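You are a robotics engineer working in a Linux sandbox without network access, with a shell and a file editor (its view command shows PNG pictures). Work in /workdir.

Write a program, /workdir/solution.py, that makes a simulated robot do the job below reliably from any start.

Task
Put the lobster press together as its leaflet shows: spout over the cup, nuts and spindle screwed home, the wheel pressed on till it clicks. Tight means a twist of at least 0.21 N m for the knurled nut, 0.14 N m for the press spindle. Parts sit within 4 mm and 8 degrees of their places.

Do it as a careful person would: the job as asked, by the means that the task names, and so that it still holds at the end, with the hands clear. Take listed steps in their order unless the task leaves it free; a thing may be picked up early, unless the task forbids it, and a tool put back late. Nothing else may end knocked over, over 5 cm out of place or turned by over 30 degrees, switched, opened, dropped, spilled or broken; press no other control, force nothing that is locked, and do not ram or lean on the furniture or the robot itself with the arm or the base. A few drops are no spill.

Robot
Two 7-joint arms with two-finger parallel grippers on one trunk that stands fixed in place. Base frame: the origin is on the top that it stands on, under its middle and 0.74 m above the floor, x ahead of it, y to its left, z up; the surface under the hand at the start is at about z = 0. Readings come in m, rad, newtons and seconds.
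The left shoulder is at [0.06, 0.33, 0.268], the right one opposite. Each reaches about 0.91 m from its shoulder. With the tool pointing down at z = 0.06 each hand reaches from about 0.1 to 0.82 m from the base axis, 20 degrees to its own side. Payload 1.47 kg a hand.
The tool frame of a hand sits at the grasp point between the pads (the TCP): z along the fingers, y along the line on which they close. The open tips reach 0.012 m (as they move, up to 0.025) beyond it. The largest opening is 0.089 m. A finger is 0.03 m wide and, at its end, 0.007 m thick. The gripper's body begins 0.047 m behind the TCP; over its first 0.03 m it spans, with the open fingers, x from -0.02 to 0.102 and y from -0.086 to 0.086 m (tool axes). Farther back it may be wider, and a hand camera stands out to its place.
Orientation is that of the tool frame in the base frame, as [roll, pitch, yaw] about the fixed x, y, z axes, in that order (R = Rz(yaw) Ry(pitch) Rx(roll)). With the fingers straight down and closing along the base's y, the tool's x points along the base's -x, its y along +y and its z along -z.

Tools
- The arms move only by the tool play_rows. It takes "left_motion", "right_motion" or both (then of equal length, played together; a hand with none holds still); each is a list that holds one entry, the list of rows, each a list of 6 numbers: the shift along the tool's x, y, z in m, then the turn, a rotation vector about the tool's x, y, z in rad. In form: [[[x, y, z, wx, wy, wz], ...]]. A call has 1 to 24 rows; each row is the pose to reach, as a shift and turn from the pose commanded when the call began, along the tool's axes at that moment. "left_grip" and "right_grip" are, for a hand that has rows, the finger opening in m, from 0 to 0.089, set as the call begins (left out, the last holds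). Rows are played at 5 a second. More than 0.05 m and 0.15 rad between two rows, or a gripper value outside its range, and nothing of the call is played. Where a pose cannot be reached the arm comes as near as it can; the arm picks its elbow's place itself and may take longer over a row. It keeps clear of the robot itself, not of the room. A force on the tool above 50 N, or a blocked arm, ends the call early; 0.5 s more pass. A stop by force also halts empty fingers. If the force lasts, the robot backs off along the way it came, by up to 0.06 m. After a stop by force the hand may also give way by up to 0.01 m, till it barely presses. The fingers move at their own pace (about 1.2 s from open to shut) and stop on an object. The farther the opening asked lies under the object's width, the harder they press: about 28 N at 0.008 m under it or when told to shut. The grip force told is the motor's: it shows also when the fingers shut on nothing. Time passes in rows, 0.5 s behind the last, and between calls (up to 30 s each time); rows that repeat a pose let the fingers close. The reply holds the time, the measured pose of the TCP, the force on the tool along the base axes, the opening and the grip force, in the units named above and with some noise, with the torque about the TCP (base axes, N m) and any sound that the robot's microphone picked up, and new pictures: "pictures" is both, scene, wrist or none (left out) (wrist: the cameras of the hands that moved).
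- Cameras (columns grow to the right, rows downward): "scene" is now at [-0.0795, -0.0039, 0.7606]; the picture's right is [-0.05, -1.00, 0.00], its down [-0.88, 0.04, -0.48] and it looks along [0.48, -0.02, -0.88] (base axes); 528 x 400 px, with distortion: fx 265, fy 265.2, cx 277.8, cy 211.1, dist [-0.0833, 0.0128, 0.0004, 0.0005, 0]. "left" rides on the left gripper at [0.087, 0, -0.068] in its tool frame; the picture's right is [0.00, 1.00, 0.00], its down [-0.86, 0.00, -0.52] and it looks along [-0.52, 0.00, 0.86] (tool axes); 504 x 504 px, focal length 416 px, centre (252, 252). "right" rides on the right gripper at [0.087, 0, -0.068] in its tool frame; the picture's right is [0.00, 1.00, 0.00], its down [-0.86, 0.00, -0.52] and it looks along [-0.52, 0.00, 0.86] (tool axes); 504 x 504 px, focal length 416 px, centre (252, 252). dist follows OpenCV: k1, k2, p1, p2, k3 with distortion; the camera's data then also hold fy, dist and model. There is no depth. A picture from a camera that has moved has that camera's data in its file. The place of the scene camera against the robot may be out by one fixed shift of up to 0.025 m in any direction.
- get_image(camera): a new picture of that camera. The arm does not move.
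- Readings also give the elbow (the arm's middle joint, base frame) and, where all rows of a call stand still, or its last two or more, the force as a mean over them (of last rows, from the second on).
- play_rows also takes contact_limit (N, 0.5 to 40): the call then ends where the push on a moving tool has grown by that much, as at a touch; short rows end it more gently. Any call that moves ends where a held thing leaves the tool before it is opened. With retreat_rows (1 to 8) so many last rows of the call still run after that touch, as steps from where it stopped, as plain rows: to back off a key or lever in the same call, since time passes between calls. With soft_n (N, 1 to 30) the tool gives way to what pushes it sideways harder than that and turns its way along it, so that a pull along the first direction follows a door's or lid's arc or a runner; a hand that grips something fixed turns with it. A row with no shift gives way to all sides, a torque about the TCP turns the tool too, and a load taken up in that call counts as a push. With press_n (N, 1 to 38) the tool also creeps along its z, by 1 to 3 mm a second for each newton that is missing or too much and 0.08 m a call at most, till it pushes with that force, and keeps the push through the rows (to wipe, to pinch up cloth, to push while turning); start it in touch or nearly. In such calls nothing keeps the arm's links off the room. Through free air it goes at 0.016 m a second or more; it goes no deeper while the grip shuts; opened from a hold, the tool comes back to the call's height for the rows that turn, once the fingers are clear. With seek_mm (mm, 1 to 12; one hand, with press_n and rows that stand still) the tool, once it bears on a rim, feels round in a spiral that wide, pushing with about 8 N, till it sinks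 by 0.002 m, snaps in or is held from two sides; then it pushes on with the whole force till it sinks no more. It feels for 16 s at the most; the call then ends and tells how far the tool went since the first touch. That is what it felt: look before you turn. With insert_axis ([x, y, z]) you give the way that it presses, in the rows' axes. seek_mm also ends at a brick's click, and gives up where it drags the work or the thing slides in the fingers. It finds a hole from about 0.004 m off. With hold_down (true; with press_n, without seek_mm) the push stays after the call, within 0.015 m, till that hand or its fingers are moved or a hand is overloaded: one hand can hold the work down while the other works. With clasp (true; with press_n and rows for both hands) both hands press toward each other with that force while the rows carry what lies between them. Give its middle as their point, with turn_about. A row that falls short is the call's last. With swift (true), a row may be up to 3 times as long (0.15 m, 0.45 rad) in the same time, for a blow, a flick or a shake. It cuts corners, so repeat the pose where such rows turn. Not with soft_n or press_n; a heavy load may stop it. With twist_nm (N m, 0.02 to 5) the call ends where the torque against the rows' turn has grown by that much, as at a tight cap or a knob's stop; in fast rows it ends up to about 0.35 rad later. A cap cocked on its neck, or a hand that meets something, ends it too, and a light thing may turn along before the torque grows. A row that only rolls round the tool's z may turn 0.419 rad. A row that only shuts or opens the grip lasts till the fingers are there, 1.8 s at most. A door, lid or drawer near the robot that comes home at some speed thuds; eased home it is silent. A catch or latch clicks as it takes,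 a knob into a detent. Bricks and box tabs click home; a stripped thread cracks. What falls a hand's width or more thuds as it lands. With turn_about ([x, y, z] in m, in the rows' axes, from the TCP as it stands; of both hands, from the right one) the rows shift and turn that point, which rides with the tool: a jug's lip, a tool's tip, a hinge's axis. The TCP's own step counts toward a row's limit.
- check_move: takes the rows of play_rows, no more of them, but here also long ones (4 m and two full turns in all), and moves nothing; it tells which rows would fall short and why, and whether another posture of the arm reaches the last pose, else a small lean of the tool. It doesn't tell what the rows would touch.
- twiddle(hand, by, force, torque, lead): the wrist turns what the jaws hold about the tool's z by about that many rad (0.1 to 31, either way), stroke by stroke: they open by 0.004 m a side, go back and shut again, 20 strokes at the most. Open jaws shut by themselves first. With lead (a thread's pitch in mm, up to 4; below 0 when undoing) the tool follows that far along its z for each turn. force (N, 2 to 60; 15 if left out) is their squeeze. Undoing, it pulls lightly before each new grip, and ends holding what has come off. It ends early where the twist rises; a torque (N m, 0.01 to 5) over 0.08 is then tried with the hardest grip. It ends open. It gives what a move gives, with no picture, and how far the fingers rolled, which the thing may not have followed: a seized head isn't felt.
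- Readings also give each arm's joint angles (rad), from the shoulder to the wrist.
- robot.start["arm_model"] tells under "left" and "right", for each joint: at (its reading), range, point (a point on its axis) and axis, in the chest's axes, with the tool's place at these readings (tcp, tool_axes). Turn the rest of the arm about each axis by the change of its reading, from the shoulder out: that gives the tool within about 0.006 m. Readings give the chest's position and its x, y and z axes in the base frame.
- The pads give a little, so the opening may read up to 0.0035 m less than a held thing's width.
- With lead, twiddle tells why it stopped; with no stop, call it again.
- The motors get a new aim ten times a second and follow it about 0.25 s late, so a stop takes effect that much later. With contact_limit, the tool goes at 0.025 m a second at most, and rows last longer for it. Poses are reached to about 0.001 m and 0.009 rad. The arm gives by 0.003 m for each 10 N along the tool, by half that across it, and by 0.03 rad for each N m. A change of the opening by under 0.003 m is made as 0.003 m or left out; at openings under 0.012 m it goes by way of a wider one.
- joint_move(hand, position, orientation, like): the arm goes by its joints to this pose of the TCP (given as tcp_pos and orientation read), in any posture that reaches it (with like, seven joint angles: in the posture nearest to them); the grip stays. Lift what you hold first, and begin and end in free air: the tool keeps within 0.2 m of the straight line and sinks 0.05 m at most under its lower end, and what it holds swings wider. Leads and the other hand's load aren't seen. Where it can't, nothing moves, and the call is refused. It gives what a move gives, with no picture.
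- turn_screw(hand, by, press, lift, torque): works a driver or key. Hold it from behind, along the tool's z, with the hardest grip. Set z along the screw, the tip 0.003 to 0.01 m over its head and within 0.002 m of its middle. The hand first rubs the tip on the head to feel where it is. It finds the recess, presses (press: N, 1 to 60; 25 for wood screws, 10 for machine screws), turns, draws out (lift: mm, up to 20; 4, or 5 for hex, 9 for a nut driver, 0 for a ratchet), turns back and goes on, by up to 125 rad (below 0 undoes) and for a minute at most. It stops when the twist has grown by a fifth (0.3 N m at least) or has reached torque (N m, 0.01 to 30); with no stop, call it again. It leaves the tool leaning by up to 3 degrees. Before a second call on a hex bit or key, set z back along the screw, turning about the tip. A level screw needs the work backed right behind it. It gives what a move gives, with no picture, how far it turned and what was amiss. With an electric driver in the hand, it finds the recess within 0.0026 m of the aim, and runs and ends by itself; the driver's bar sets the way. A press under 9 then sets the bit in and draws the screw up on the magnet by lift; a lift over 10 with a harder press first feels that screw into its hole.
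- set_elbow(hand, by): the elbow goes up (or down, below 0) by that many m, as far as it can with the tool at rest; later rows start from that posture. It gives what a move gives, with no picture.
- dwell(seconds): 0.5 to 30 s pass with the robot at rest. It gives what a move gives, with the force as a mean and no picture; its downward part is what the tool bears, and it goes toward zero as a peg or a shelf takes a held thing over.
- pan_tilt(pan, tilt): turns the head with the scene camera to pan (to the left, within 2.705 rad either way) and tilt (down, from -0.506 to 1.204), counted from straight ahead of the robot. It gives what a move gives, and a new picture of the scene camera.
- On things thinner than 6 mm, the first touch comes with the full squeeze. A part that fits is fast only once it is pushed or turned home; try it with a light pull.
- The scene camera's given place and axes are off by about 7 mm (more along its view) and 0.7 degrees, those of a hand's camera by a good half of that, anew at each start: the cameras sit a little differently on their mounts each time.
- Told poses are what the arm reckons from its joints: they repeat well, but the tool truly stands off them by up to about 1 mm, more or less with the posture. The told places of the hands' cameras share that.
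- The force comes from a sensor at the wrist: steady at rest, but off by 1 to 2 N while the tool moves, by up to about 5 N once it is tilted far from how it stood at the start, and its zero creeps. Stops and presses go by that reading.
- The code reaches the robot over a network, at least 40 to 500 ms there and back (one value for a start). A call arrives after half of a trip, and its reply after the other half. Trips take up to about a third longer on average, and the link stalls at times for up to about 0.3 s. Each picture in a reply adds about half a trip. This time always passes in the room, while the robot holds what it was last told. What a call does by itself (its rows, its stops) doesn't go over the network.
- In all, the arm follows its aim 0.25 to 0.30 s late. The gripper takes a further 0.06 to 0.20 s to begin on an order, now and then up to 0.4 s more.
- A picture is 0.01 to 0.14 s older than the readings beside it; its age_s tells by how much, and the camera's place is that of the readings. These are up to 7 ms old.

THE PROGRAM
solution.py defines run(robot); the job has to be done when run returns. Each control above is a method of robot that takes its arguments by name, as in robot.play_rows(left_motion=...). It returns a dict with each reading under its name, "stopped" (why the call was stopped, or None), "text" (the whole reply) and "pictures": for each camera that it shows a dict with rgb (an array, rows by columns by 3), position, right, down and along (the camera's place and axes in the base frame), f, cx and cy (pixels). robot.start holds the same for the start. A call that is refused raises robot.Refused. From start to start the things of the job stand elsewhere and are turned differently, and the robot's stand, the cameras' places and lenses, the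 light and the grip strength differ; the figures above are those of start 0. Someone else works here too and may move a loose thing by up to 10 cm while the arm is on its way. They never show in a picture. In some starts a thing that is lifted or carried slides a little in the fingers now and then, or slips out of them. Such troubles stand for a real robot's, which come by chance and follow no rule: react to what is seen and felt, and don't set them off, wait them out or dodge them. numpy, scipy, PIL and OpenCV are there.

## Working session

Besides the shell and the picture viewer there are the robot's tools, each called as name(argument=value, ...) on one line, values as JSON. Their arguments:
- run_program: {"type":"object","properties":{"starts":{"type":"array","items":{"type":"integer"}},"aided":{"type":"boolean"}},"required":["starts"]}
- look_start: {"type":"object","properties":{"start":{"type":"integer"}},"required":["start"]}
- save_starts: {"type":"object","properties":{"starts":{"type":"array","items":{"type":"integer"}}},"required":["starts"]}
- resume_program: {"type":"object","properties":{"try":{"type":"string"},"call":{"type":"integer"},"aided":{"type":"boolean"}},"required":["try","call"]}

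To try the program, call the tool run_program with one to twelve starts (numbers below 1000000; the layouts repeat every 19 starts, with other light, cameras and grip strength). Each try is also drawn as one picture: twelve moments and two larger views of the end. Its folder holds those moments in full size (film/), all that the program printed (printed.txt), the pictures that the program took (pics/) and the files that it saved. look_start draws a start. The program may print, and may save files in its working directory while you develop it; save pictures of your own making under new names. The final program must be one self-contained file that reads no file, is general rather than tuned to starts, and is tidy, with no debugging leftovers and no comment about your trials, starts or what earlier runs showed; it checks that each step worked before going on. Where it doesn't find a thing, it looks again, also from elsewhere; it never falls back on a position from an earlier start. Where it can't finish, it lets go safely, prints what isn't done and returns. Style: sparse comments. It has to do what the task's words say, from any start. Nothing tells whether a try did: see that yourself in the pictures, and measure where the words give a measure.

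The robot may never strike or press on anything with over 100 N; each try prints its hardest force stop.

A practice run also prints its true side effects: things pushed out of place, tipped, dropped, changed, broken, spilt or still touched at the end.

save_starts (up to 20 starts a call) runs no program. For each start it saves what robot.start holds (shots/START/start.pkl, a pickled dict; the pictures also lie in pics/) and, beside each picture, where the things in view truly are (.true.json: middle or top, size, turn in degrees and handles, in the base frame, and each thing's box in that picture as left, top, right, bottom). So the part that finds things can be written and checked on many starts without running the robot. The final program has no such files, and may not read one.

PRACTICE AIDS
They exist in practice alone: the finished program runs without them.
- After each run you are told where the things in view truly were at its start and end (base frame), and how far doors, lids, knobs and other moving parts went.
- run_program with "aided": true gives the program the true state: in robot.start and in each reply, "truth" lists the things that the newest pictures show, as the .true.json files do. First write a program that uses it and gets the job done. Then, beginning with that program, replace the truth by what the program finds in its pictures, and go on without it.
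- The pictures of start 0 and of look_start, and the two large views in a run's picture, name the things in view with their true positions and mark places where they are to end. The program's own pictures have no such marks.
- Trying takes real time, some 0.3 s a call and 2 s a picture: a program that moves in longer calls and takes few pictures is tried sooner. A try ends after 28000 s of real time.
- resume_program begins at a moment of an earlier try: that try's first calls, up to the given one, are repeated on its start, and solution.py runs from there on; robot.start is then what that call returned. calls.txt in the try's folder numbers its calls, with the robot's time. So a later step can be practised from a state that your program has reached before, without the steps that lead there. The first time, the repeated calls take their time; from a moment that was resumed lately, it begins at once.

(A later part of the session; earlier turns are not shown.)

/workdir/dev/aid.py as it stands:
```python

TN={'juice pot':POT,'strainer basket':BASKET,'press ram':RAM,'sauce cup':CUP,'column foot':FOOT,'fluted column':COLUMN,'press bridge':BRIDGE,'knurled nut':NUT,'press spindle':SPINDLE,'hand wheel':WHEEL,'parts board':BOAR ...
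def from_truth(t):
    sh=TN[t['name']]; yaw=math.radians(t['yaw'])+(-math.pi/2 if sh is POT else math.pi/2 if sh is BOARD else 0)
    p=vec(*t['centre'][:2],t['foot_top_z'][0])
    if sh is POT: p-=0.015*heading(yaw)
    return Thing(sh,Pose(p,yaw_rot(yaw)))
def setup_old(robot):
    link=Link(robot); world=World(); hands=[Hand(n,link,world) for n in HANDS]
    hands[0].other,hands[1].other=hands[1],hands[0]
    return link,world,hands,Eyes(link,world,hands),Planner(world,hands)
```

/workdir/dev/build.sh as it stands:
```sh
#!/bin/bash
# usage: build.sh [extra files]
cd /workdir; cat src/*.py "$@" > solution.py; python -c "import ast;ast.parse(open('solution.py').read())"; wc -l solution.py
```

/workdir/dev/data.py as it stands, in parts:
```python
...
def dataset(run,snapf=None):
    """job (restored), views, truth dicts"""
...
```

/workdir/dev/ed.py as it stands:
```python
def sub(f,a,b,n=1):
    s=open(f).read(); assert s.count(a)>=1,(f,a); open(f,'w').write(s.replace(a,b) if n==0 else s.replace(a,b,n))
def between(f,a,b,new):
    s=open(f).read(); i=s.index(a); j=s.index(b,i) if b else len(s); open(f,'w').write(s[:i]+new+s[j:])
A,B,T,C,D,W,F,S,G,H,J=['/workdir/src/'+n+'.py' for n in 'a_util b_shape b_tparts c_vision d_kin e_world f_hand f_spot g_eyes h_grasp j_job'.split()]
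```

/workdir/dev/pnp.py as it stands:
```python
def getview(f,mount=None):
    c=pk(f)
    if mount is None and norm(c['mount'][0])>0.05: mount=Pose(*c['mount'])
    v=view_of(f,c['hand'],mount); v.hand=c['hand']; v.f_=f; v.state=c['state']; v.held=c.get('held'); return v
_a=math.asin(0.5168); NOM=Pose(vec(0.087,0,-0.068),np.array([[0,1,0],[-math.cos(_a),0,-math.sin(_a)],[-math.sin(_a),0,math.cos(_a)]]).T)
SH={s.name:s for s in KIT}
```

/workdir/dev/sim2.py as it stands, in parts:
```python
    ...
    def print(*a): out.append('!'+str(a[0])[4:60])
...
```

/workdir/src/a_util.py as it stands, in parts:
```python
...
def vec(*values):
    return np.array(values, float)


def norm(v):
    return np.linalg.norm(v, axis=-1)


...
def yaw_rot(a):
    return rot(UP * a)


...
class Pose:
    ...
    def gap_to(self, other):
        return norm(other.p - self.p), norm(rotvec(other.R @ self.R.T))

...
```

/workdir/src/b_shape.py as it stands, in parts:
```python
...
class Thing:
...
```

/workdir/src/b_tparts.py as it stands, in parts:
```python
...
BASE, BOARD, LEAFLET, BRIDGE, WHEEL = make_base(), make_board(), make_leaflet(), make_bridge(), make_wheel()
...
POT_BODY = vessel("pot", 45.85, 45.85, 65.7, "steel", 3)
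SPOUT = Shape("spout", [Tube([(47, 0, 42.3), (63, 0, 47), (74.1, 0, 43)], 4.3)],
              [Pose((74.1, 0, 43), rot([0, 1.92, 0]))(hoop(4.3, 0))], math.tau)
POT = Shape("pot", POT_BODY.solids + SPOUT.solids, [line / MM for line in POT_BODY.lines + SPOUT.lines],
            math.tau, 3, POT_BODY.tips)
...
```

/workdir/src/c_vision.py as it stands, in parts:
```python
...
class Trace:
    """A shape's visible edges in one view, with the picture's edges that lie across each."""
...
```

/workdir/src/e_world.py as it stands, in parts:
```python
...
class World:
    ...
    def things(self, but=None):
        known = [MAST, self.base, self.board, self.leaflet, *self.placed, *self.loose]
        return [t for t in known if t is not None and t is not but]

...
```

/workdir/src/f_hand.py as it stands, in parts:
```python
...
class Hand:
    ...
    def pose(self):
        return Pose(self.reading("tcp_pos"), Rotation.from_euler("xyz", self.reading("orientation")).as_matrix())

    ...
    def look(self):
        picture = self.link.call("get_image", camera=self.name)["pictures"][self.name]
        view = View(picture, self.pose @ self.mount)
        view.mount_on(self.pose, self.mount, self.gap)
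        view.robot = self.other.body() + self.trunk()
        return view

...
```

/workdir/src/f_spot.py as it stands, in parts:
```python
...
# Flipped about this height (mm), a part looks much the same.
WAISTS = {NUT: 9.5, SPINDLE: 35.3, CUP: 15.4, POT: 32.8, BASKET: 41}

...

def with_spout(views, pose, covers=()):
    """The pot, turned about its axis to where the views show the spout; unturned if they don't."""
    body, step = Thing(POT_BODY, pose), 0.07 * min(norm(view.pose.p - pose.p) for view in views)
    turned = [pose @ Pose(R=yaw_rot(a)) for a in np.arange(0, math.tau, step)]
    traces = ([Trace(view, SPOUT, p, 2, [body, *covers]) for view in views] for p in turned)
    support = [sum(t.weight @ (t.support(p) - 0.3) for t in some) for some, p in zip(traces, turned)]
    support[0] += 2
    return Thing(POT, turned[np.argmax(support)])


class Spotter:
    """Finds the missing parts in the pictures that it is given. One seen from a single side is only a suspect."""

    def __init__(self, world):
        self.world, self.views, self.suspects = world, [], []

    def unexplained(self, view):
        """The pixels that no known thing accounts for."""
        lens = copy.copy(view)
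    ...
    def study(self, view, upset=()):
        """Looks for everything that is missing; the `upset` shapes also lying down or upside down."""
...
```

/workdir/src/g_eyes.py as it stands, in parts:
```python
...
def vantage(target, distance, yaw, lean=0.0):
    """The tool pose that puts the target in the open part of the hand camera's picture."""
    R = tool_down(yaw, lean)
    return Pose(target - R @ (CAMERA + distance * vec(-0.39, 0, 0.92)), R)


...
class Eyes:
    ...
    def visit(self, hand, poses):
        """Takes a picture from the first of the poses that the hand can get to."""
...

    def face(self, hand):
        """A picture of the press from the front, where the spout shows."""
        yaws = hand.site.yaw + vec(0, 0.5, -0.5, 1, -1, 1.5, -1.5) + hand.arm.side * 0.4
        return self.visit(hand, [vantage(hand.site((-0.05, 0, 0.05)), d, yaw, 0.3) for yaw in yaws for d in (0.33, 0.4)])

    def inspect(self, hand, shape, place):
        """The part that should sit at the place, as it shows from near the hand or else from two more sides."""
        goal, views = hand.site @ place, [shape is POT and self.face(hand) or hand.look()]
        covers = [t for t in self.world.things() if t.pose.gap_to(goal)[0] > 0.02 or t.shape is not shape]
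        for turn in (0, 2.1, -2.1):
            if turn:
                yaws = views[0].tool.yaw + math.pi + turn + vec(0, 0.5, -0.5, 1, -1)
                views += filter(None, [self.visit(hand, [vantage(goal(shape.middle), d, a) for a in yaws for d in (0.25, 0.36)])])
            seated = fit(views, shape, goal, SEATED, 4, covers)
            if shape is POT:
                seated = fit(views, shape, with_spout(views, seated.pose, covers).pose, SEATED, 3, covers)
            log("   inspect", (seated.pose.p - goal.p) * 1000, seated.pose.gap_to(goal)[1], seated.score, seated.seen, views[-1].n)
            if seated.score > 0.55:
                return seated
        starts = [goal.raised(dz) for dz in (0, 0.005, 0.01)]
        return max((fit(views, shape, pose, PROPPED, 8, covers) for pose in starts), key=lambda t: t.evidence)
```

```bash
cd /workdir && cat > tmp/e.py <<'E'
exec(open('dev/ed.py').read())
between(S,'def with_spout','class Spotter','''def with_spout(views, pose, covers=()):
    """The pot, turned about its axis to where the views show the spout; in doubt, turned little."""
    body, step = Thing(POT_BODY, pose), 0.07 * min(norm(view.pose.p - pose.p) for view in views)
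    turns = np.arange(-math.pi, math.pi, step)
    turned = [pose @ Pose(R=yaw_rot(a)) for a in turns]
    traces = ([Trace(view, SPOUT, p, 2, [body, *covers]) for view in views] for p in turned)
    support = [sum(t.weight @ (t.support(p) - 0.3) for t in some) for some, p in zip(traces, turned)]
    return Thing(POT, turned[np.argmax(support + 3 * np.exp(-np.abs(turns) / 0.4))])


''')
sub(S,'BASKET: 41}','BASKET: 41, WHEEL: 8.8}')
between(G,'    def face(','        covers = [t for t in self.world.things() if','''    def face(self, hand):
        """Pictures of the press from the front left and right, where the spout stands out."""
        target, turns = hand.site((-0.05, 0, 0.05)), vec(0.9, 0.6, 1.2, 0.3, 1.5)
        sides = [[vantage(target, d, hand.site.yaw + side * a) for a in turns for d in (0.3, 0.38)] for side in (-1, 1)]
        sides.sort(key=lambda poses: hand.pose.gap_to(poses[0])[1])
        return list(filter(None, (self.visit(hand, poses) for poses in sides)))

    def inspect(self, hand, shape, place):
        """The part that should sit at the place, as it shows from near the hand or else from two more sides."""
        goal, views = hand.site @ place, shape is POT and self.face(hand) or [hand.look()]
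''')
E
python tmp/e.py; cat dev/offline.py; cat > tmp/t36.py <<'E'
exec(open('dev/data.py').read())
def log(*a): pass
job,views,truth=dataset('027_start43','runs/027_start43/s419.pkl')
for a in range(75,88,2):
    job.world.loose=[]; sp=Spotter(job.world)
    for v in views[a-1:a+1]:
        sp.views.append(v); sp.study(v,[WHEEL])
    print(a,[(t.shape.name,(t.middle*1000).round(1),round(t.tilt,2),round(t.score,2),round(t.evidence,1)) for t in job.world.loose+sp.suspects])
E
timeout 570 python tmp/t36.py
```

```text
import base64
exec(open('/workdir/dev/hooks.py').read().replace("open('log.txt','a',buffering=1)","sys.stdout").replace("def print(*a)","def _noprint(*a)"))
class Fake:
    class Refused(Exception): pass
    def __init__(s,start,state=None):
        s.start=pk(f'/workdir/shots/{start}/start.pkl'); s.pics=s.start['pictures']
        if state: s.start.update(state)
    def get_image(s,camera): return {'pictures':s.pics}
def offline(snapf,start,viewf=None):
    r=Fake(start%19,viewf and pk(viewf)['state']); return restore(r,base64.b64encode(open(snapf,'rb').read()))
75 [('wheel', array([ 490.2, -579.3,   18.5]), 0.23, np.float64(0.76), np.float64(225.1))]
77 [('wheel', array([ 490.2, -579.4,   19.1]), 0.23, np.float64(0.78), np.float64(225.5))]
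79 [('wheel', array([ 489.9, -579.6,   18.9]), 0.23, np.float64(0.78), np.float64(238.9))]
81 [('wheel', array([ 490.1, -579.5,   18.5]), 0.23, np.float64(0.79), np.float64(232.9))]
83 [('wheel', array([ 490.3, -579.5,   18.9]), 0.23, np.float64(0.73), np.float64(205.4))]
85 [('wheel', array([ 490.1, -579.7,   18.2]), 0.23, np.float64(0.79), np.float64(231.2))]
87 [('wheel', array([ 490.1, -579.2,   18.5]), 0.23, np.float64(0.77), np.float64(227.9))]
```

```bash
cd /workdir && cat dev/sim2.py && dev/build.sh dev/hooks.py
```

```text
# runs the real Job flow on a kinematic stand-in, with drops and moves: sim2.py layout[.seed[.shape.tip]] ...
import sys; _args=sys.argv[1:]; sys.argv=sys.argv[:1]
exec(open('/workdir/dev/sim.py').read().replace("job.link.call=lambda *a,**k: 1/0","job.link.call=lambda *a,**k: {'pictures':r.pics}"))
note=lambda *a,**k:None
def free_pose(job,shape,tip,near,r0,r1,rng,yaw=None):
    w=job.world; sp=Spotter(w)
    for k in range(400):
        p=near*[1,1,0]+rng.uniform(r0,r1+k*0.0005)*heading(rng.uniform(0,7))
        c=Thing(shape,shape.resting(tip,rng.uniform(0,7)).shifted(p)); f=w.floor(c.dots)
        if np.ptp(f)==0 and f[0]<0.015 and min(h.trunk().distance(c.dots).min() for h in job.hands)>0.01:
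            c.pose=c.pose.raised(f[0])
            if min(t.distance(c.dots+0.001*UP).min() for t in w.things() if t.shape is not BOARD)>0.002 and w.board.distance(c.dots+0.002*UP).min()>0: return c
def flow(n,seed=0,dshape=None,dtip=None):
    job,stats=setup(n); w=job.world; out=[]; rng=np.random.default_rng([n,seed]); st=job.link.state; hidden=[]; E=job.eyes
    global print
    say=_print
    def print(*a): out.append('!'+str(a[0])[4:60])
    def ex(self,*a):
        r=_ex(self,*a)
        if r is None: out.append('<rrt fail>')
        return r
    Router.explore=ex
    call0=job.link.call
    def call(control,**k):
        call0(control,**k)
        if k.get('press_n',0)>15: job.link.sounds.append('click')
        for h in job.hands:
            if k.get(h.name+'_grip')==0.0: st[h.name+'_finger_gap']=width[0]
        return {'stopped':'torque'} if control=='twiddle' else {}
    job.link.call=call; width=[0.0]
    moves=set(rng.choice(13,2)) if seed else set(); drops=set(rng.choice(13,2)) if seed and not dshape else set(); count=[0]; dd=[dshape]
    ap=job.approach
    def approach(plan):
        width[0]=plan.grasp.width; lean=angle(plan.tool.axis,-UP)
        out.append(f"{plan.part.shape.name[:4]} {plan.hand.name[0]}{plan.cost:.1f}"+(f" l{lean:.1f}" if lean>0.01 else '')); ap(plan)
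    job.approach=approach
    def confirm(part,view):
        if count[0] in moves:
            moves.discard(count[0]); w.loose.remove(part); c=free_pose(job,part.shape,round(math.degrees(part.tilt)) if part.tilt>1 else 0,part.middle,0.06,0.1,rng); w.loose.append(part); hidden.append(c); return False
        return True
    E.confirm=confirm; E.check_hold=lambda h:None; E.inspect=lambda h,s,p:Thing(s,h.site@p,0.8); Hand.look=lambda s:None
    def search(*a,**k): w.loose+=hidden; hidden.clear()
    E.search=search
    for h in job.hands:
        def lift(h=h):
            Hand.lift(h); count[0]+=1; s=h.held.shape
            if count[0]-1 in drops or dd[0]==s.name:
                dd[0]=None; tip=rng.choice([0,*s.tips]) if dtip is None else int(dtip); p=h.pose(h.held.middle); h.held=None
                c=free_pose(job,s,tip,p,0,0.1,rng); hidden.append(c); raise Lost(s,p,f'DROP{tip} {(w.base.pose.local(c.middle)*1000).round()[:2]}')
        h.lift=lift
    def slide_on(hand,lead,end):
        if hand.move(end): out.append('SHORT'); return False
        return True
    job.slide_on=slide_on; t00=time.process_time(); res='ok'
    try:
        job.hands[1].park(); job.make_room()
        for step in STEPS:
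            t0=time.process_time(); k=len(out); job.carry_out(step); dt=time.process_time()-t0; width[0]=0.0
            if len(out)==k+1 and dt<8 and float(out[-1].split()[1][1:])<4.5: out.pop()
            else: out.append(f'{dt:.0f}s;')
        job.review(); job.withdraw()
    except Setback as e: res=f'FAIL {e}'
    o=[x for i,x in enumerate(out) if i<2 or x not in out[max(0,i-2):i]]
    say(n,seed,res,'|',' '.join(o)[-900:],f'| cpu {time.process_time()-t00:.0f}',flush=True); print=say
    return job
for a in _args:
    a=a.split('.'); job=flow(int(a[0]),*map(int,a[1:2]),*a[2:])
2300 solution.py
```

```bash
cd /workdir && (OMP_NUM_THREADS=1 nohup nice -n 19 python dev/sim2.py $(for s in 11 12 13; do for l in $(seq 0 18); do echo -n "$l.$s "; done; done) > tmp/sim2_a.txt 2>&1 &)
```

```text
(no output)
```

run_program(starts=[59,60,63,65,66,67,69,71,74,57,62,73], aided=true)

```text
start 59: the program ran to its end; ended at 1348 s after 449 calls; force stops 0; side effects: none; picture: runs/028_start59/film.png
truly, at the start (base frame, m): juice pot middle [0.419, 0.02, 0.033], turned -164.0 degrees; strainer basket middle [0.285, 0.235, 0.041], turned -96.0 degrees; press ram middle [0.217, -0.045, 0.049], turned 152.0 degrees; sauce cup middle [0.099, 0.031, 0.016], turned 161.0 degrees; column foot middle [0.468, -0.321, 0.009], turned -98.0 degrees; fluted column middle [0.446, -0.378, 0.058], turned -90.0 degrees; column foot middle [0.187, -0.168, 0.009], turned 0.0 degrees; fluted column middle [0.446, -0.438, 0.058], turned -90.0 degrees; press bridge middle [0.184, -0.489, 0.014], turned -152.0 degrees; knurled nut middle [0.47, -0.263, 0.013], turned 177.0 degrees; knurled nut middle [0.313, -0.612, 0.013], turned 172.0 degrees; hand wheel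 middle [0.483, -0.536, 0.02], turned 165.0 degrees; parts board middle [0.366, -0.458, 0.019], turned -90.0 degrees
truly, at the end (base frame, m): juice pot middle [0.371, -0.197, 0.053], turned -90.0 degrees; strainer basket middle [0.386, -0.197, 0.065], turned -75.0 degrees; press ram middle [0.385, -0.196, 0.077], turned 152.0 degrees; sauce cup middle [0.305, -0.195, 0.036], turned 161.0 degrees; column foot middle [0.386, -0.275, 0.029], turned -167.0 degrees; fluted column middle [0.386, -0.116, 0.088], turned -90.0 degrees; column foot middle [0.386, -0.116, 0.029], turned 0.0 degrees; fluted column middle [0.386, -0.276, 0.088], turned -90.0 degrees; press bridge middle [0.386, -0.196, 0.147], turned -90.0 degrees; knurled nut middle [0.386, -0.276, 0.168], turned 154.0 degrees; knurled nut middle [0.386, -0.116, 0.168], turned 149.0 degrees; press spindle middle [0.386, -0.196, 0.157], turned -38.0 degrees; hand wheel middle [0.386, -0.196, 0.185], turned 149.0 degrees; parts board middle [0.366, -0.458, 0.019], turned -90.0 degrees; spinach layer middle [0.314, 0.54, 0.013], turned -90.0 degrees
The foot: the foot had to be set down elsewhere first. # 198
The press is put together. # 449

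start 60: the program ran to its end; ended at 1396 s after 492 calls; force stops 0; side effects: none; picture: runs/028_start60/film.png
truly, at the start (base frame, m): juice pot middle [0.191, 0.04, 0.033], turned 84.0 degrees; strainer basket middle [0.564, 0.328, 0.041], turned -130.0 degrees; press ram middle [0.294, 0.277, 0.049], turned -8.0 degrees; sauce cup middle [0.278, 0.19, 0.016], turned 154.0 degrees; column foot middle [0.412, 0.194, 0.009], turned 35.0 degrees; fluted column middle [0.446, -0.128, 0.058], turned -90.0 degrees; column foot middle [0.219, -0.076, 0.009], turned 97.0 degrees; fluted column middle [0.446, -0.188, 0.058], turned -90.0 degrees; press bridge middle [0.28, -0.208, 0.017], turned -90.0 degrees; knurled nut middle [0.404, -0.373, 0.013], turned -22.0 degrees; knurled nut middle [0.352, -0.25, 0.021], turned 90.0 degrees; press spindle middle [0.182, -0.207, 0.029], turned -60.0 degrees; hand wheel middle [0.485, -0.279, 0.02], turned 83.0 degrees; parts board middle [0.366, -0.208, 0.019], turned -90.0 degrees; lobster press leaflet middle [0.615, 0.027, 0.133], turned -86.0 degrees
truly, at the end (base frame, m): juice pot middle [0.371, 0.053, 0.053], turned -90.0 degrees; strainer basket middle [0.386, 0.054, 0.065], turned -130.0 degrees; press ram middle [0.386, 0.053, 0.077], turned -163.0 degrees; sauce cup middle [0.303, 0.054, 0.036], turned -146.0 degrees; column foot middle [0.386, 0.134, 0.029], turned 34.0 degrees; fluted column middle [0.386, 0.133, 0.088], turned -90.0 degrees; column foot middle [0.386, -0.027, 0.029], turned -124.0 degrees; fluted column middle [0.386, -0.026, 0.088], turned -91.0 degrees; press bridge middle [0.385, 0.054, 0.147], turned -90.0 degrees; knurled nut middle [0.386, 0.134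, 0.168], turned -45.0 degrees; knurled nut middle [0.386, -0.026, 0.168], turned 71.0 degrees; press spindle middle [0.385, 0.054, 0.157], turned -30.0 degrees; hand wheel middle [0.385, 0.054, 0.185], turned 90.0 degrees; parts board middle [0.366, -0.208, 0.019], turned -90.0 degrees
The ram: slipped out of the fingers. # 110
The ram: slipped out of the fingers. # 129
The ram: the ram had to be set down elsewhere first. # 157
The spindle: slipped out of the fingers. # 403
The press is put together. # 492

start 63: the program ran to its end; ended at 1457 s after 475 calls; force stops 0; side effects: none; picture: runs/028_start63/film.png
truly, at the start (base frame, m): juice pot middle [0.428, 0.181, 0.033], turned 95.0 degrees; strainer basket middle [0.503, 0.389, 0.041], turned -150.0 degrees; press ram middle [0.246, 0.208, 0.049], turned -46.0 degrees; sauce cup middle [0.157, -0.034, 0.016], turned 68.0 degrees; column foot middle [0.148, 0.08, 0.009], turned -90.0 degrees; fluted column middle [0.446, -0.178, 0.058], turned -90.0 degrees; column foot middle [0.45, -0.125, 0.009], turned 167.0 degrees; fluted column middle [0.446, -0.238, 0.058], turned -90.0 degrees; press bridge middle [0.218, -0.305, 0.014], turned 64.0 degrees; knurled nut middle [0.297, -0.443, 0.013], turned -123.0 degrees; knurled nut middle [0.172, -0.153, 0.013], turned 13.0 degrees; press spindle middle [0.224, 0.107, 0.029], turned -147.0 degrees; hand wheel middle [0.418, -0.313, 0.022], turned -90.0 degrees; lobster press leaflet middle [0.616, -0.002, 0.133], turned -92.0 degrees; parts board middle [0.366, -0.258, 0.019], turned -90.0 degrees
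truly, at the end (base frame, m): juice pot middle [0.372, 0.004, 0.053], turned -90.0 degrees; strainer basket middle [0.387, 0.004, 0.065], turned -171.0 degrees; press ram middle [0.387, 0.005, 0.077], turned -46.0 degrees; sauce cup middle [0.304, 0.003, 0.036], turned 48.0 degrees; column foot middle [0.386, 0.084, 0.029], turned 60.0 degrees; fluted column middle [0.386, 0.084, 0.088], turned -91.0 degrees; column foot middle [0.386, -0.077, 0.029], turned -54.0 degrees; fluted column middle [0.386, -0.076, 0.088], turned -90.0 degrees; press bridge middle [0.387, 0.004, 0.147], turned 90.0 degrees; knurled nut middle [0.386, -0.076, 0.168], turned -150.0 degrees; knurled nut middle [0.386, 0.084, 0.168], turned 4.0 degrees; press spindle middle [0.387, 0.004, 0.157], turned -63.0 degrees; hand wheel middle [0.387, 0.004, 0.185], turned -90.0 degrees; parts board middle [0.366, -0.258, 0.019], turned -90.0 degrees
The pot: is no longer where it was. # 65
The foot: it is out of reach. # 161
The foot: the foot had to be set down elsewhere first. # 217
The press is put together. # 475

start 65: the program ran to its end; ended at 1314 s after 480 calls; force stops 0; side effects: none; picture: runs/028_start65/film.png
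truly, at the start (base frame, m): juice pot middle [0.348, 0.274, 0.033], turned 18.0 degrees; strainer basket middle [0.352, 0.436, 0.041], turned -67.0 degrees; press ram middle [0.218, 0.399, 0.049], turned 106.0 degrees; sauce cup middle [0.126, 0.214, 0.016], turned 148.0 degrees; column foot middle [0.121, -0.095, 0.009], turned 87.0 degrees; fluted column middle [0.396, -0.078, 0.058], turned -90.0 degrees; column foot middle [0.321, -0.021, 0.009], turned -77.0 degrees; fluted column middle [0.396, -0.138, 0.058], turned -90.0 degrees; press bridge middle [0.164, -0.252, 0.009], turned -75.0 degrees; knurled nut middle [0.132, 0.049, 0.013], turned 166.0 degrees; knurled nut middle [0.278, -0.329, 0.013], turned -172.0 degrees; press spindle middle [0.188, 0.074, 0.029], turned -27.0 degrees; hand wheel middle [0.393, -0.234, 0.022], turned 112.0 degrees; lobster press leaflet middle [0.557, 0.073, 0.133], turned -89.0 degrees; parts board middle [0.316, -0.158, 0.019], turned -90.0 degrees
truly, at the end (base frame, m): juice pot middle [0.322, 0.104, 0.053], turned -90.0 degrees; strainer basket middle [0.337, 0.104, 0.065], turned -86.0 degrees; press ram middle [0.336, 0.105, 0.077], turned -119.0 degrees; sauce cup middle [0.254, 0.104, 0.036], turned 127.0 degrees; column foot middle [0.337, 0.184, 0.029], turned 178.0 degrees; fluted column middle [0.336, 0.183, 0.088], turned -90.0 degrees; column foot middle [0.336, 0.024, 0.029], turned 54.0 degrees; fluted column middle [0.336, 0.024, 0.088], turned -90.0 degrees; press bridge middle [0.335, 0.103, 0.147], turned -90.0 degrees; knurled nut middle [0.336, 0.184, 0.168], turned 151.0 degrees; knurled nut middle [0.336, 0.024, 0.168], turned 168.0 degrees; press spindle middle [0.335, 0.103, 0.157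], turned -35.0 degrees; hand wheel middle [0.335, 0.103, 0.185], turned 88.0 degrees
The ram: slipped out of the fingers. # 139
The foot: slipped out of the fingers. # 212
The press is put together. # 480

start 66: the program ran to its end; ended at 1313 s after 478 calls; force stops 0; side effects: none; picture: runs/028_start66/film.png
truly, at the start (base frame, m): juice pot middle [0.372, 0.355, 0.033], turned -131.0 degrees; strainer basket middle [0.233, 0.303, 0.041], turned 0.0 degrees; press ram middle [0.062, 0.111, 0.049], turned 147.0 degrees; sauce cup middle [0.225, 0.215, 0.016], turned -134.0 degrees; fluted column middle [0.346, -0.128, 0.058], turned -90.0 degrees; column foot middle [0.364, -0.021, 0.009], turned -105.0 degrees; fluted column middle [0.346, -0.188, 0.058], turned -90.0 degrees; press bridge middle [0.186, -0.185, 0.017], turned -69.0 degrees; knurled nut middle [0.152, 0.07, 0.013], turned 91.0 degrees; knurled nut middle [0.102, -0.112, 0.013], turned 58.0 degrees; press spindle middle [0.047, -0.22, 0.029], turned 160.0 degrees; hand wheel middle [0.495, -0.302, 0.014], turned 106.0 degrees; lobster press leaflet middle [0.521, 0.013, 0.133], turned -92.0 degrees; parts board middle [0.266, -0.208, 0.019], turned -90.0 degrees
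truly, at the end (base frame, m): juice pot middle [0.271, 0.053, 0.053], turned -89.0 degrees; strainer basket middle [0.286, 0.054, 0.065], turned -1.0 degrees; press ram middle [0.286, 0.054, 0.077], turned 148.0 degrees; sauce cup middle [0.204, 0.054, 0.036], turned -75.0 degrees; column foot middle [0.286, -0.026, 0.029], turned -151.0 degrees; fluted column middle [0.286, 0.133, 0.088], turned -90.0 degrees; column foot middle [0.287, 0.134, 0.029], turned -34.0 degrees; fluted column middle [0.287, -0.026, 0.088], turned -90.0 degrees; press bridge middle [0.286, 0.054, 0.147], turned -90.0 degrees; knurled nut middle [0.286, -0.026, 0.168], turned 69.0 degrees; knurled nut middle [0.286, 0.134, 0.168], turned 26.0 degrees; press spindle middle [0.286, 0.054, 0.157], turned 175.0 degrees; hand wheel middle [0.286, 0.054, 0.185], turned 90.0 degrees
The pot: is no longer where it was. # 97
The press is put together. # 478

start 67: the program ran to its end; ended at 2446 s after 1181 calls; force stops 0; side effects: none; picture: runs/028_start67/film.png
truly, at the start (base frame, m): juice pot middle [0.444, 0.296, 0.033], turned -69.0 degrees; strainer basket middle [0.474, 0.447, 0.041], turned 81.0 degrees; press ram middle [0.218, 0.422, 0.049], turned 60.0 degrees; sauce cup middle [0.207, 0.229, 0.016], turned -177.0 degrees; column foot middle [0.244, 0.124, 0.009], turned 12.0 degrees; fluted column middle [0.446, -0.078, 0.058], turned -90.0 degrees; column foot middle [0.478, 0.002, 0.009], turned 66.0 degrees; fluted column middle [0.446, -0.138, 0.058], turned -90.0 degrees; press bridge middle [0.221, -0.174, 0.014], turned -127.0 degrees; knurled nut middle [0.279, -0.046, 0.021], turned -150.0 degrees; knurled nut middle [0.326, -0.306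, 0.013], turned 155.0 degrees; press spindle middle [0.403, -0.125, 0.037], turned -32.0 degrees; hand wheel middle [0.494, -0.252, 0.015], turned 12.0 degrees; lobster press leaflet middle [0.631, 0.132, 0.133], turned -91.0 degrees; parts board middle [0.366, -0.158, 0.019], turned -90.0 degrees
truly, at the end (base frame, m): juice pot middle [0.371, 0.102, 0.053], turned -89.0 degrees; strainer basket middle [0.386, 0.103, 0.065], turned 19.0 degrees; press ram middle [0.218, 0.422, 0.049], turned 60.0 degrees; sauce cup middle [0.304, 0.104, 0.036], turned 173.0 degrees; column foot middle [0.244, 0.124, 0.009], turned 12.0 degrees; fluted column middle [0.446, -0.078, 0.058], turned -90.0 degrees; column foot middle [0.478, 0.002, 0.009], turned 66.0 degrees; fluted column middle [0.446, -0.138, 0.058], turned -90.0 degrees; press bridge middle [0.221, -0.174, 0.014], turned -127.0 degrees; knurled nut middle [0.279, -0.046, 0.021], turned -150.0 degrees; knurled nut middle [0.326, -0.306, 0.013], turned 155.0 degrees; press spindle middle [0.403, -0.125, 0.037], turned -32.0 degrees; hand wheel middle [0.494, -0.252, 0.015], turned 12.0 degrees; parts board middle [0.366, -0.158, 0.019], turned -90.0 degrees
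The basket: slipped out of the fingers. # 134
The basket: the basket had to be set down elsewhere first. # 159
The basket: doesn't show in its place. # 189
The basket: is not in sight. # 309
The basket: is not in sight. # 393
The basket: is not in sight. # 480
The basket: is not in sight. # 575
The basket: is not in sight. # 659
The basket: is not in sight. # 750
The basket: is not in sight. # 837
The basket: is not in sight. # 921
The basket: is not in sight. # 1009
The basket: is not in sight. # 1095
The basket: is not in sight. # 1180
Giving up: the basket could not be put in place. # 1180
Not done: basket, ram, foot, foot, column, column, bridge, nut, nut, spindle, wheel. # 1181

start 69: the program ran to its end; ended at 370 s after 191 calls; force stops 0; side effects: none; picture: runs/028_start69/film.png
truly, at the start (base frame, m): juice pot middle [0.281, 0.189, 0.033], turned 90.0 degrees; strainer basket middle [0.403, 0.323, 0.041], turned -60.0 degrees; press ram middle [0.201, 0.344, 0.049], turned -96.0 degrees; sauce cup middle [0.06, 0.182, 0.016], turned -81.0 degrees; column foot middle [0.269, -0.309, 0.017], turned 3.0 degrees; fluted column middle [0.335, -0.17, 0.058], turned -90.0 degrees; column foot middle [0.25, -0.45, 0.009], turned 104.0 degrees; fluted column middle [0.335, -0.23, 0.058], turned -90.0 degrees; press bridge middle [0.169, -0.25, 0.017], turned -90.0 degrees; knurled nut middle [0.226, -0.22, 0.021], turned -138.0 degrees; knurled nut middle [0.058, -0.215, 0.013], turned 136.0 degrees; press spindle middle [0.392, -0.005, 0.029], turned 153.0 degrees; hand wheel middle [0.375, -0.332, 0.02], turned 71.0 degrees; lobster press leaflet middle [0.529, -0.028, 0.133], turned -89.0 degrees; parts board middle [0.255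, -0.25, 0.019], turned -90.0 degrees
truly, at the end (base frame, m): juice pot middle [0.271, 0.005, 0.053], turned -91.0 degrees; strainer basket middle [0.287, 0.004, 0.065], turned -80.0 degrees; press ram middle [0.287, 0.004, 0.077], turned -106.0 degrees; sauce cup middle [0.204, 0.004, 0.036], turned -15.0 degrees; column foot middle [0.287, -0.076, 0.029], turned -97.0 degrees; fluted column middle [0.335, -0.17, 0.058], turned -90.0 degrees; column foot middle [0.286, 0.085, 0.029], turned 179.0 degrees; press bridge middle [0.169, -0.25, 0.017], turned -90.0 degrees; knurled nut middle [0.226, -0.22, 0.021], turned -138.0 degrees; knurled nut middle [0.058, -0.215, 0.013], turned 136.0 degrees; press spindle middle [0.392, -0.005, 0.029], turned 153.0 degrees; parts board middle [0.255, -0.25, 0.019], turned -90.0 degrees; lobster press leaflet middle [0.529, -0.028, 0.133], turned -89.0 degrees
The column: there is no clear way for the arm. # 191
The column: there is no clear way for the arm. # 191
The column: there is no clear way for the arm. # 191
The column: there is no clear way for the arm. # 191
The column: there is no clear way for the arm. # 191
The column: there is no clear way for the arm. # 191
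The column: there is no clear way for the arm. # 191
The column: there is no clear way for the arm. # 191
The column: there is no clear way for the arm. # 191
The column: there is no clear way for the arm. # 191
The column: there is no clear way for the arm. # 191
The column: there is no clear way for the arm. # 191
The column: there is no clear way for the arm. # 191
The column: there is no clear way for the arm. # 191
Giving up: the column could not be put in place. # 191
The right arm: there is no clear way for the arm. # 191
Not done: column, column, bridge, nut, nut, spindle, wheel. # 191

start 71: the program ran to its end; ended at 1033 s after 408 calls; force stops 0; side effects: none; picture: runs/028_start71/film.png
truly, at the start (base frame, m): juice pot middle [0.343, 0.31, 0.033], turned -104.0 degrees; strainer basket middle [0.397, 0.493, 0.041], turned 89.0 degrees; press ram middle [0.276, 0.444, 0.049], turned -118.0 degrees; sauce cup middle [0.185, 0.244, 0.016], turned 94.0 degrees; column foot middle [0.155, 0.008, 0.009], turned 130.0 degrees; fluted column middle [0.396, -0.078, 0.058], turned -90.0 degrees; column foot middle [0.191, 0.083, 0.009], turned -40.0 degrees; fluted column middle [0.396, -0.138, 0.058], turned -90.0 degrees; press bridge middle [0.23, -0.158, 0.017], turned -90.0 degrees; knurled nut middle [0.442, -0.031, 0.013], turned -54.0 degrees; knurled nut middle [0.206, -0.294, 0.013], turned 13.0 degrees; press spindle middle [0.275, -0.201, 0.037], turned 12.0 degrees; hand wheel middle [0.395, -0.231, 0.022], turned -70.0 degrees; lobster press leaflet middle [0.566, 0.221, 0.133], turned -92.0 degrees; parts board middle [0.316, -0.158, 0.019], turned -90.0 degrees
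truly, at the end (base frame, m): juice pot middle [0.321, 0.104, 0.053], turned -91.0 degrees; strainer basket middle [0.336, 0.103, 0.065], turned 77.0 degrees; press ram middle [0.336, 0.103, 0.077], turned -117.0 degrees; sauce cup middle [0.254, 0.103, 0.036], turned 114.0 degrees; column foot middle [0.336, 0.183, 0.029], turned -155.0 degrees; fluted column middle [0.337, 0.024, 0.088], turned -96.0 degrees; column foot middle [0.337, 0.024, 0.029], turned 32.0 degrees; fluted column middle [0.337, 0.184, 0.088], turned -93.0 degrees; press bridge middle [0.336, 0.103, 0.147], turned -90.0 degrees; knurled nut middle [0.336, 0.184, 0.168], turned -80.0 degrees; knurled nut middle [0.155, -0.374, 0.013], turned 4.0 degrees; press spindle middle [0.275, -0.201, 0.037], turned 12.0 degrees; hand wheel middle [0.395, -0.231, 0.022], turned -70.0 degrees; parts board middle [0.316, -0.158, 0.019], turned -90.0 degrees
The column: slipped out of the fingers. # 189
The nut: slipped out of the fingers. # 319
The nut: the arm fell short. # 363
The nut: the arm fell short. # 366
The nut: the arm fell short. # 369
The nut: the arm fell short. # 372
The nut: the arm fell short. # 375
The nut: the arm fell short. # 378
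The nut: the arm fell short. # 381
The nut: the arm fell short. # 384
The nut: the arm fell short. # 387
The nut: the arm fell short. # 390
The nut: the arm fell short. # 393
The nut: the arm fell short. # 396
The nut: the arm fell short. # 399
Giving up: the nut could not be put in place. # 399
The last part: the arm fell short. # 402
The right arm: the arm fell short. # 408
Not done: nut, spindle, wheel. # 408

start 74: the program ran to its end; ended at 2432 s after 1199 calls; force stops 0; side effects: none; picture: runs/028_start74/film.png
truly, at the start (base frame, m): juice pot middle [0.348, 0.151, 0.033], turned -58.0 degrees; strainer basket middle [0.452, 0.335, 0.041], turned 34.0 degrees; press ram middle [0.271, 0.336, 0.049], turned 132.0 degrees; sauce cup middle [0.144, 0.002, 0.016], turned 7.0 degrees; column foot middle [0.116, 0.066, 0.009], turned -160.0 degrees; fluted column middle [0.407, -0.144, 0.058], turned -87.0 degrees; column foot middle [0.292, -0.302, 0.017], turned -135.0 degrees; fluted column middle [0.41, -0.204, 0.058], turned -87.0 degrees; press bridge middle [0.239, -0.132, 0.017], turned 170.0 degrees; knurled nut middle [0.095, -0.176, 0.013], turned -168.0 degrees; knurled nut middle [0.248, -0.438, 0.013], turned 107.0 degrees; press spindle middle [0.414, -0.03, 0.029], turned -3.0 degrees; hand wheel middle [0.431, -0.296, 0.022], turned 75.0 degrees; lobster press leaflet middle [0.578, 0.03, 0.133], turned -89.0 degrees; parts board middle [0.331, -0.228, 0.019], turned -87.0 degrees
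truly, at the end (base frame, m): juice pot middle [0.322, 0.003, 0.053], turned -90.0 degrees; strainer basket middle [0.336, 0.003, 0.065], turned 140.0 degrees; press ram middle [0.271, 0.336, 0.049], turned 132.0 degrees; sauce cup middle [0.254, 0.004, 0.036], turned 16.0 degrees; column foot middle [0.116, 0.066, 0.009], turned -160.0 degrees; fluted column middle [0.407, -0.144, 0.058], turned -87.0 degrees; column foot middle [0.292, -0.302, 0.017], turned -135.0 degrees; fluted column middle [0.41, -0.204, 0.058], turned -87.0 degrees; press bridge middle [0.239, -0.132, 0.017], turned 170.0 degrees; knurled nut middle [0.095, -0.176, 0.013], turned -168.0 degrees; knurled nut middle [0.248, -0.438, 0.013], turned 107.0 degrees; press spindle middle [0.414, -0.03, 0.029], turned -3.0 degrees; hand wheel middle [0.431, -0.296, 0.022], turned 75.0 degrees
The basket: slipped out of the fingers. # 92
The basket: doesn't show in its place. # 127
The basket: is not in sight. # 252
The basket: is not in sight. # 336
The basket: is not in sight. # 424
The basket: is not in sight. # 506
The basket: is not in sight. # 595
The basket: is not in sight. # 675
The basket: is not in sight. # 757
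The basket: is not in sight. # 842
The basket: is not in sight. # 932
The basket: is not in sight. # 1020
The basket: is not in sight. # 1109
The basket: is not in sight. # 1194
Giving up: the basket could not be put in place. # 1194
Not done: basket, ram, foot, foot, column, column, bridge, nut, nut, spindle, wheel. # 1199

start 57: the program ran to its end; ended at 1181 s after 405 calls; force stops 0; side effects: none; picture: runs/028_start57/film.png
truly, at the start (base frame, m): juice pot middle [0.39, 0.245, 0.033], turned -28.0 degrees; strainer basket middle [0.463, 0.413, 0.041], turned -158.0 degrees; press ram middle [0.278, 0.39, 0.049], turned -132.0 degrees; sauce cup middle [0.149, 0.093, 0.016], turned 6.0 degrees; column foot middle [0.392, -0.283, 0.017], turned -138.0 degrees; fluted column middle [0.415, -0.142, 0.058], turned -91.0 degrees; column foot middle [0.219, 0.099, 0.009], turned 83.0 degrees; fluted column middle [0.413, -0.202, 0.058], turned -91.0 degrees; press bridge middle [0.173, -0.17, 0.009], turned -85.0 degrees; knurled nut middle [0.253, -0.055, 0.013], turned 127.0 degrees; knurled nut middle [0.55, -0.223, 0.013], turned 85.0 degrees; press spindle middle [0.468, -0.053, 0.029], turned -169.0 degrees; hand wheel middle [0.268, -0.368, 0.015], turned -25.0 degrees; parts board middle [0.333, -0.22, 0.019], turned -91.0 degrees; lobster press leaflet middle [0.619, 0.095, 0.133], turned -87.0 degrees
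truly, at the end (base frame, m): juice pot middle [0.371, 0.054, 0.053], turned -89.0 degrees; strainer basket middle [0.387, 0.053, 0.065], turned -174.0 degrees; press ram middle [0.386, 0.052, 0.077], turned -132.0 degrees; sauce cup middle [0.304, 0.054, 0.036], turned 46.0 degrees; column foot middle [0.387, -0.026, 0.029], turned -168.0 degrees; fluted column middle [0.386, 0.135, 0.088], turned -77.0 degrees; column foot middle [0.385, 0.133, 0.029], turned -28.0 degrees; fluted column middle [0.387, -0.026, 0.088], turned -91.0 degrees; press bridge middle [0.386, 0.053, 0.147], turned -90.0 degrees; knurled nut middle [0.386, 0.134, 0.168], turned 110.0 degrees; knurled nut middle [0.386, -0.026, 0.168], turned 62.0 degrees; press spindle middle [0.386, 0.053, 0.157], turned 166.0 degrees; hand wheel middle [0.386, 0.053, 0.185], turned -30.0 degrees
The press is put together. # 405

start 62: the program ran to its end; ended at 1280 s after 430 calls; force stops 0; side effects: none; picture: runs/028_start62/film.png
truly, at the start (base frame, m): juice pot middle [0.429, -0.01, 0.033], turned -72.0 degrees; strainer basket middle [0.348, 0.153, 0.041], turned 45.0 degrees; press ram middle [0.231, -0.111, 0.049], turned -124.0 degrees; sauce cup middle [0.175, -0.019, 0.016], turned 162.0 degrees; column foot middle [0.454, -0.343, 0.013], turned 122.0 degrees; fluted column middle [0.461, -0.393, 0.058], turned -93.0 degrees; column foot middle [0.26, -0.656, 0.009], turned -148.0 degrees; fluted column middle [0.458, -0.453, 0.058], turned -93.0 degrees; knurled nut middle [0.299, -0.503, 0.021], turned -53.0 degrees; press spindle middle [0.224, -0.202, 0.029], turned 144.0 degrees; hand wheel middle [0.49, -0.577, 0.02], turned -115.0 degrees;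 parts board middle [0.377, -0.469, 0.019], turned -93.0 degrees; lobster press leaflet middle [0.621, -0.156, 0.133], turned -90.0 degrees
truly, at the end (base frame, m): juice pot middle [0.372, -0.196, 0.053], turned -89.0 degrees; strainer basket middle [0.387, -0.197, 0.065], turned 74.0 degrees; press ram middle [0.387, -0.197, 0.077], turned -123.0 degrees; sauce cup middle [0.304, -0.197, 0.036], turned 122.0 degrees; column foot middle [0.386, -0.276, 0.029], turned -47.0 degrees; fluted column middle [0.387, -0.116, 0.088], turned -93.0 degrees; column foot middle [0.386, -0.116, 0.029], turned -88.0 degrees; fluted column middle [0.386, -0.276, 0.088], turned -93.0 degrees; press bridge middle [0.387, -0.195, 0.147], turned -90.0 degrees; knurled nut middle [0.386, -0.276, 0.168], turned -145.0 degrees; knurled nut middle [0.386, -0.116, 0.168], turned -74.0 degrees; press spindle middle [0.387, -0.195, 0.157], turned 167.0 degrees; hand wheel middle [0.387, -0.195, 0.185], turned -90.0 degrees; parts board middle [0.377, -0.469, 0.019], turned -93.0 degrees; spinach layer middle [0.314, 0.54, 0.013], turned -90.0 degrees
The foot: the foot had to be set down elsewhere first. # 175
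The press is put together. # 430

start 73: the program ran to its end; ended at 1357 s after 456 calls; force stops 0; side effects: none; picture: runs/028_start73/film.png
truly, at the start (base frame, m): juice pot middle [0.365, 0.155, 0.033], turned -70.0 degrees; strainer basket middle [0.292, 0.348, 0.041], turned -56.0 degrees; press ram middle [0.226, 0.108, 0.049], turned -165.0 degrees; sauce cup middle [0.076, 0.111, 0.016], turned -125.0 degrees; column foot middle [0.416, -0.032, 0.009], turned -5.0 degrees; fluted column middle [0.419, -0.278, 0.058], turned -89.0 degrees; column foot middle [0.445, -0.38, 0.017], turned -96.0 degrees; fluted column middle [0.42, -0.338, 0.058], turned -89.0 degrees; press bridge middle [0.179, -0.42, 0.014], turned 6.0 degrees; knurled nut middle [0.329, -0.181, 0.013], turned 24.0 degrees; knurled nut middle [0.267, -0.197, 0.013], turned -111.0 degrees; press spindle middle [0.497, -0.279, 0.029], turned 100.0 degrees; hand wheel middle [0.082, -0.176, 0.014], turned 83.0 degrees; lobster press leaflet middle [0.573, -0.031, 0.133], turned -90.0 degrees; parts board middle [0.34, -0.359, 0.019], turned -89.0 degrees
truly, at the end (base frame, m): juice pot middle [0.323, -0.046, 0.053], turned -90.0 degrees; strainer basket middle [0.337, -0.046, 0.065], turned -27.0 degrees; press ram middle [0.336, -0.046, 0.077], turned -165.0 degrees; sauce cup middle [0.253, -0.046, 0.036], turned -135.0 degrees; column foot middle [0.337, -0.126, 0.029], turned -26.0 degrees; fluted column middle [0.336, 0.035, 0.088], turned -90.0 degrees; column foot middle [0.335, 0.034, 0.029], turned 14.0 degrees; fluted column middle [0.336, -0.126, 0.088], turned -90.0 degrees; press bridge middle [0.337, -0.047, 0.147], turned 90.0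 degrees; knurled nut middle [0.336, -0.126, 0.168], turned -1.0 degrees; knurled nut middle [0.336, 0.034, 0.168], turned -135.0 degrees; press spindle middle [0.337, -0.047, 0.157], turned 115.0 degrees; hand wheel middle [0.337, -0.047, 0.185], turned 97.0 degrees; parts board middle [0.34, -0.359, 0.019], turned -89.0 degrees
The foot: the foot had to be set down elsewhere first. # 182
The press is put together. # 456
```

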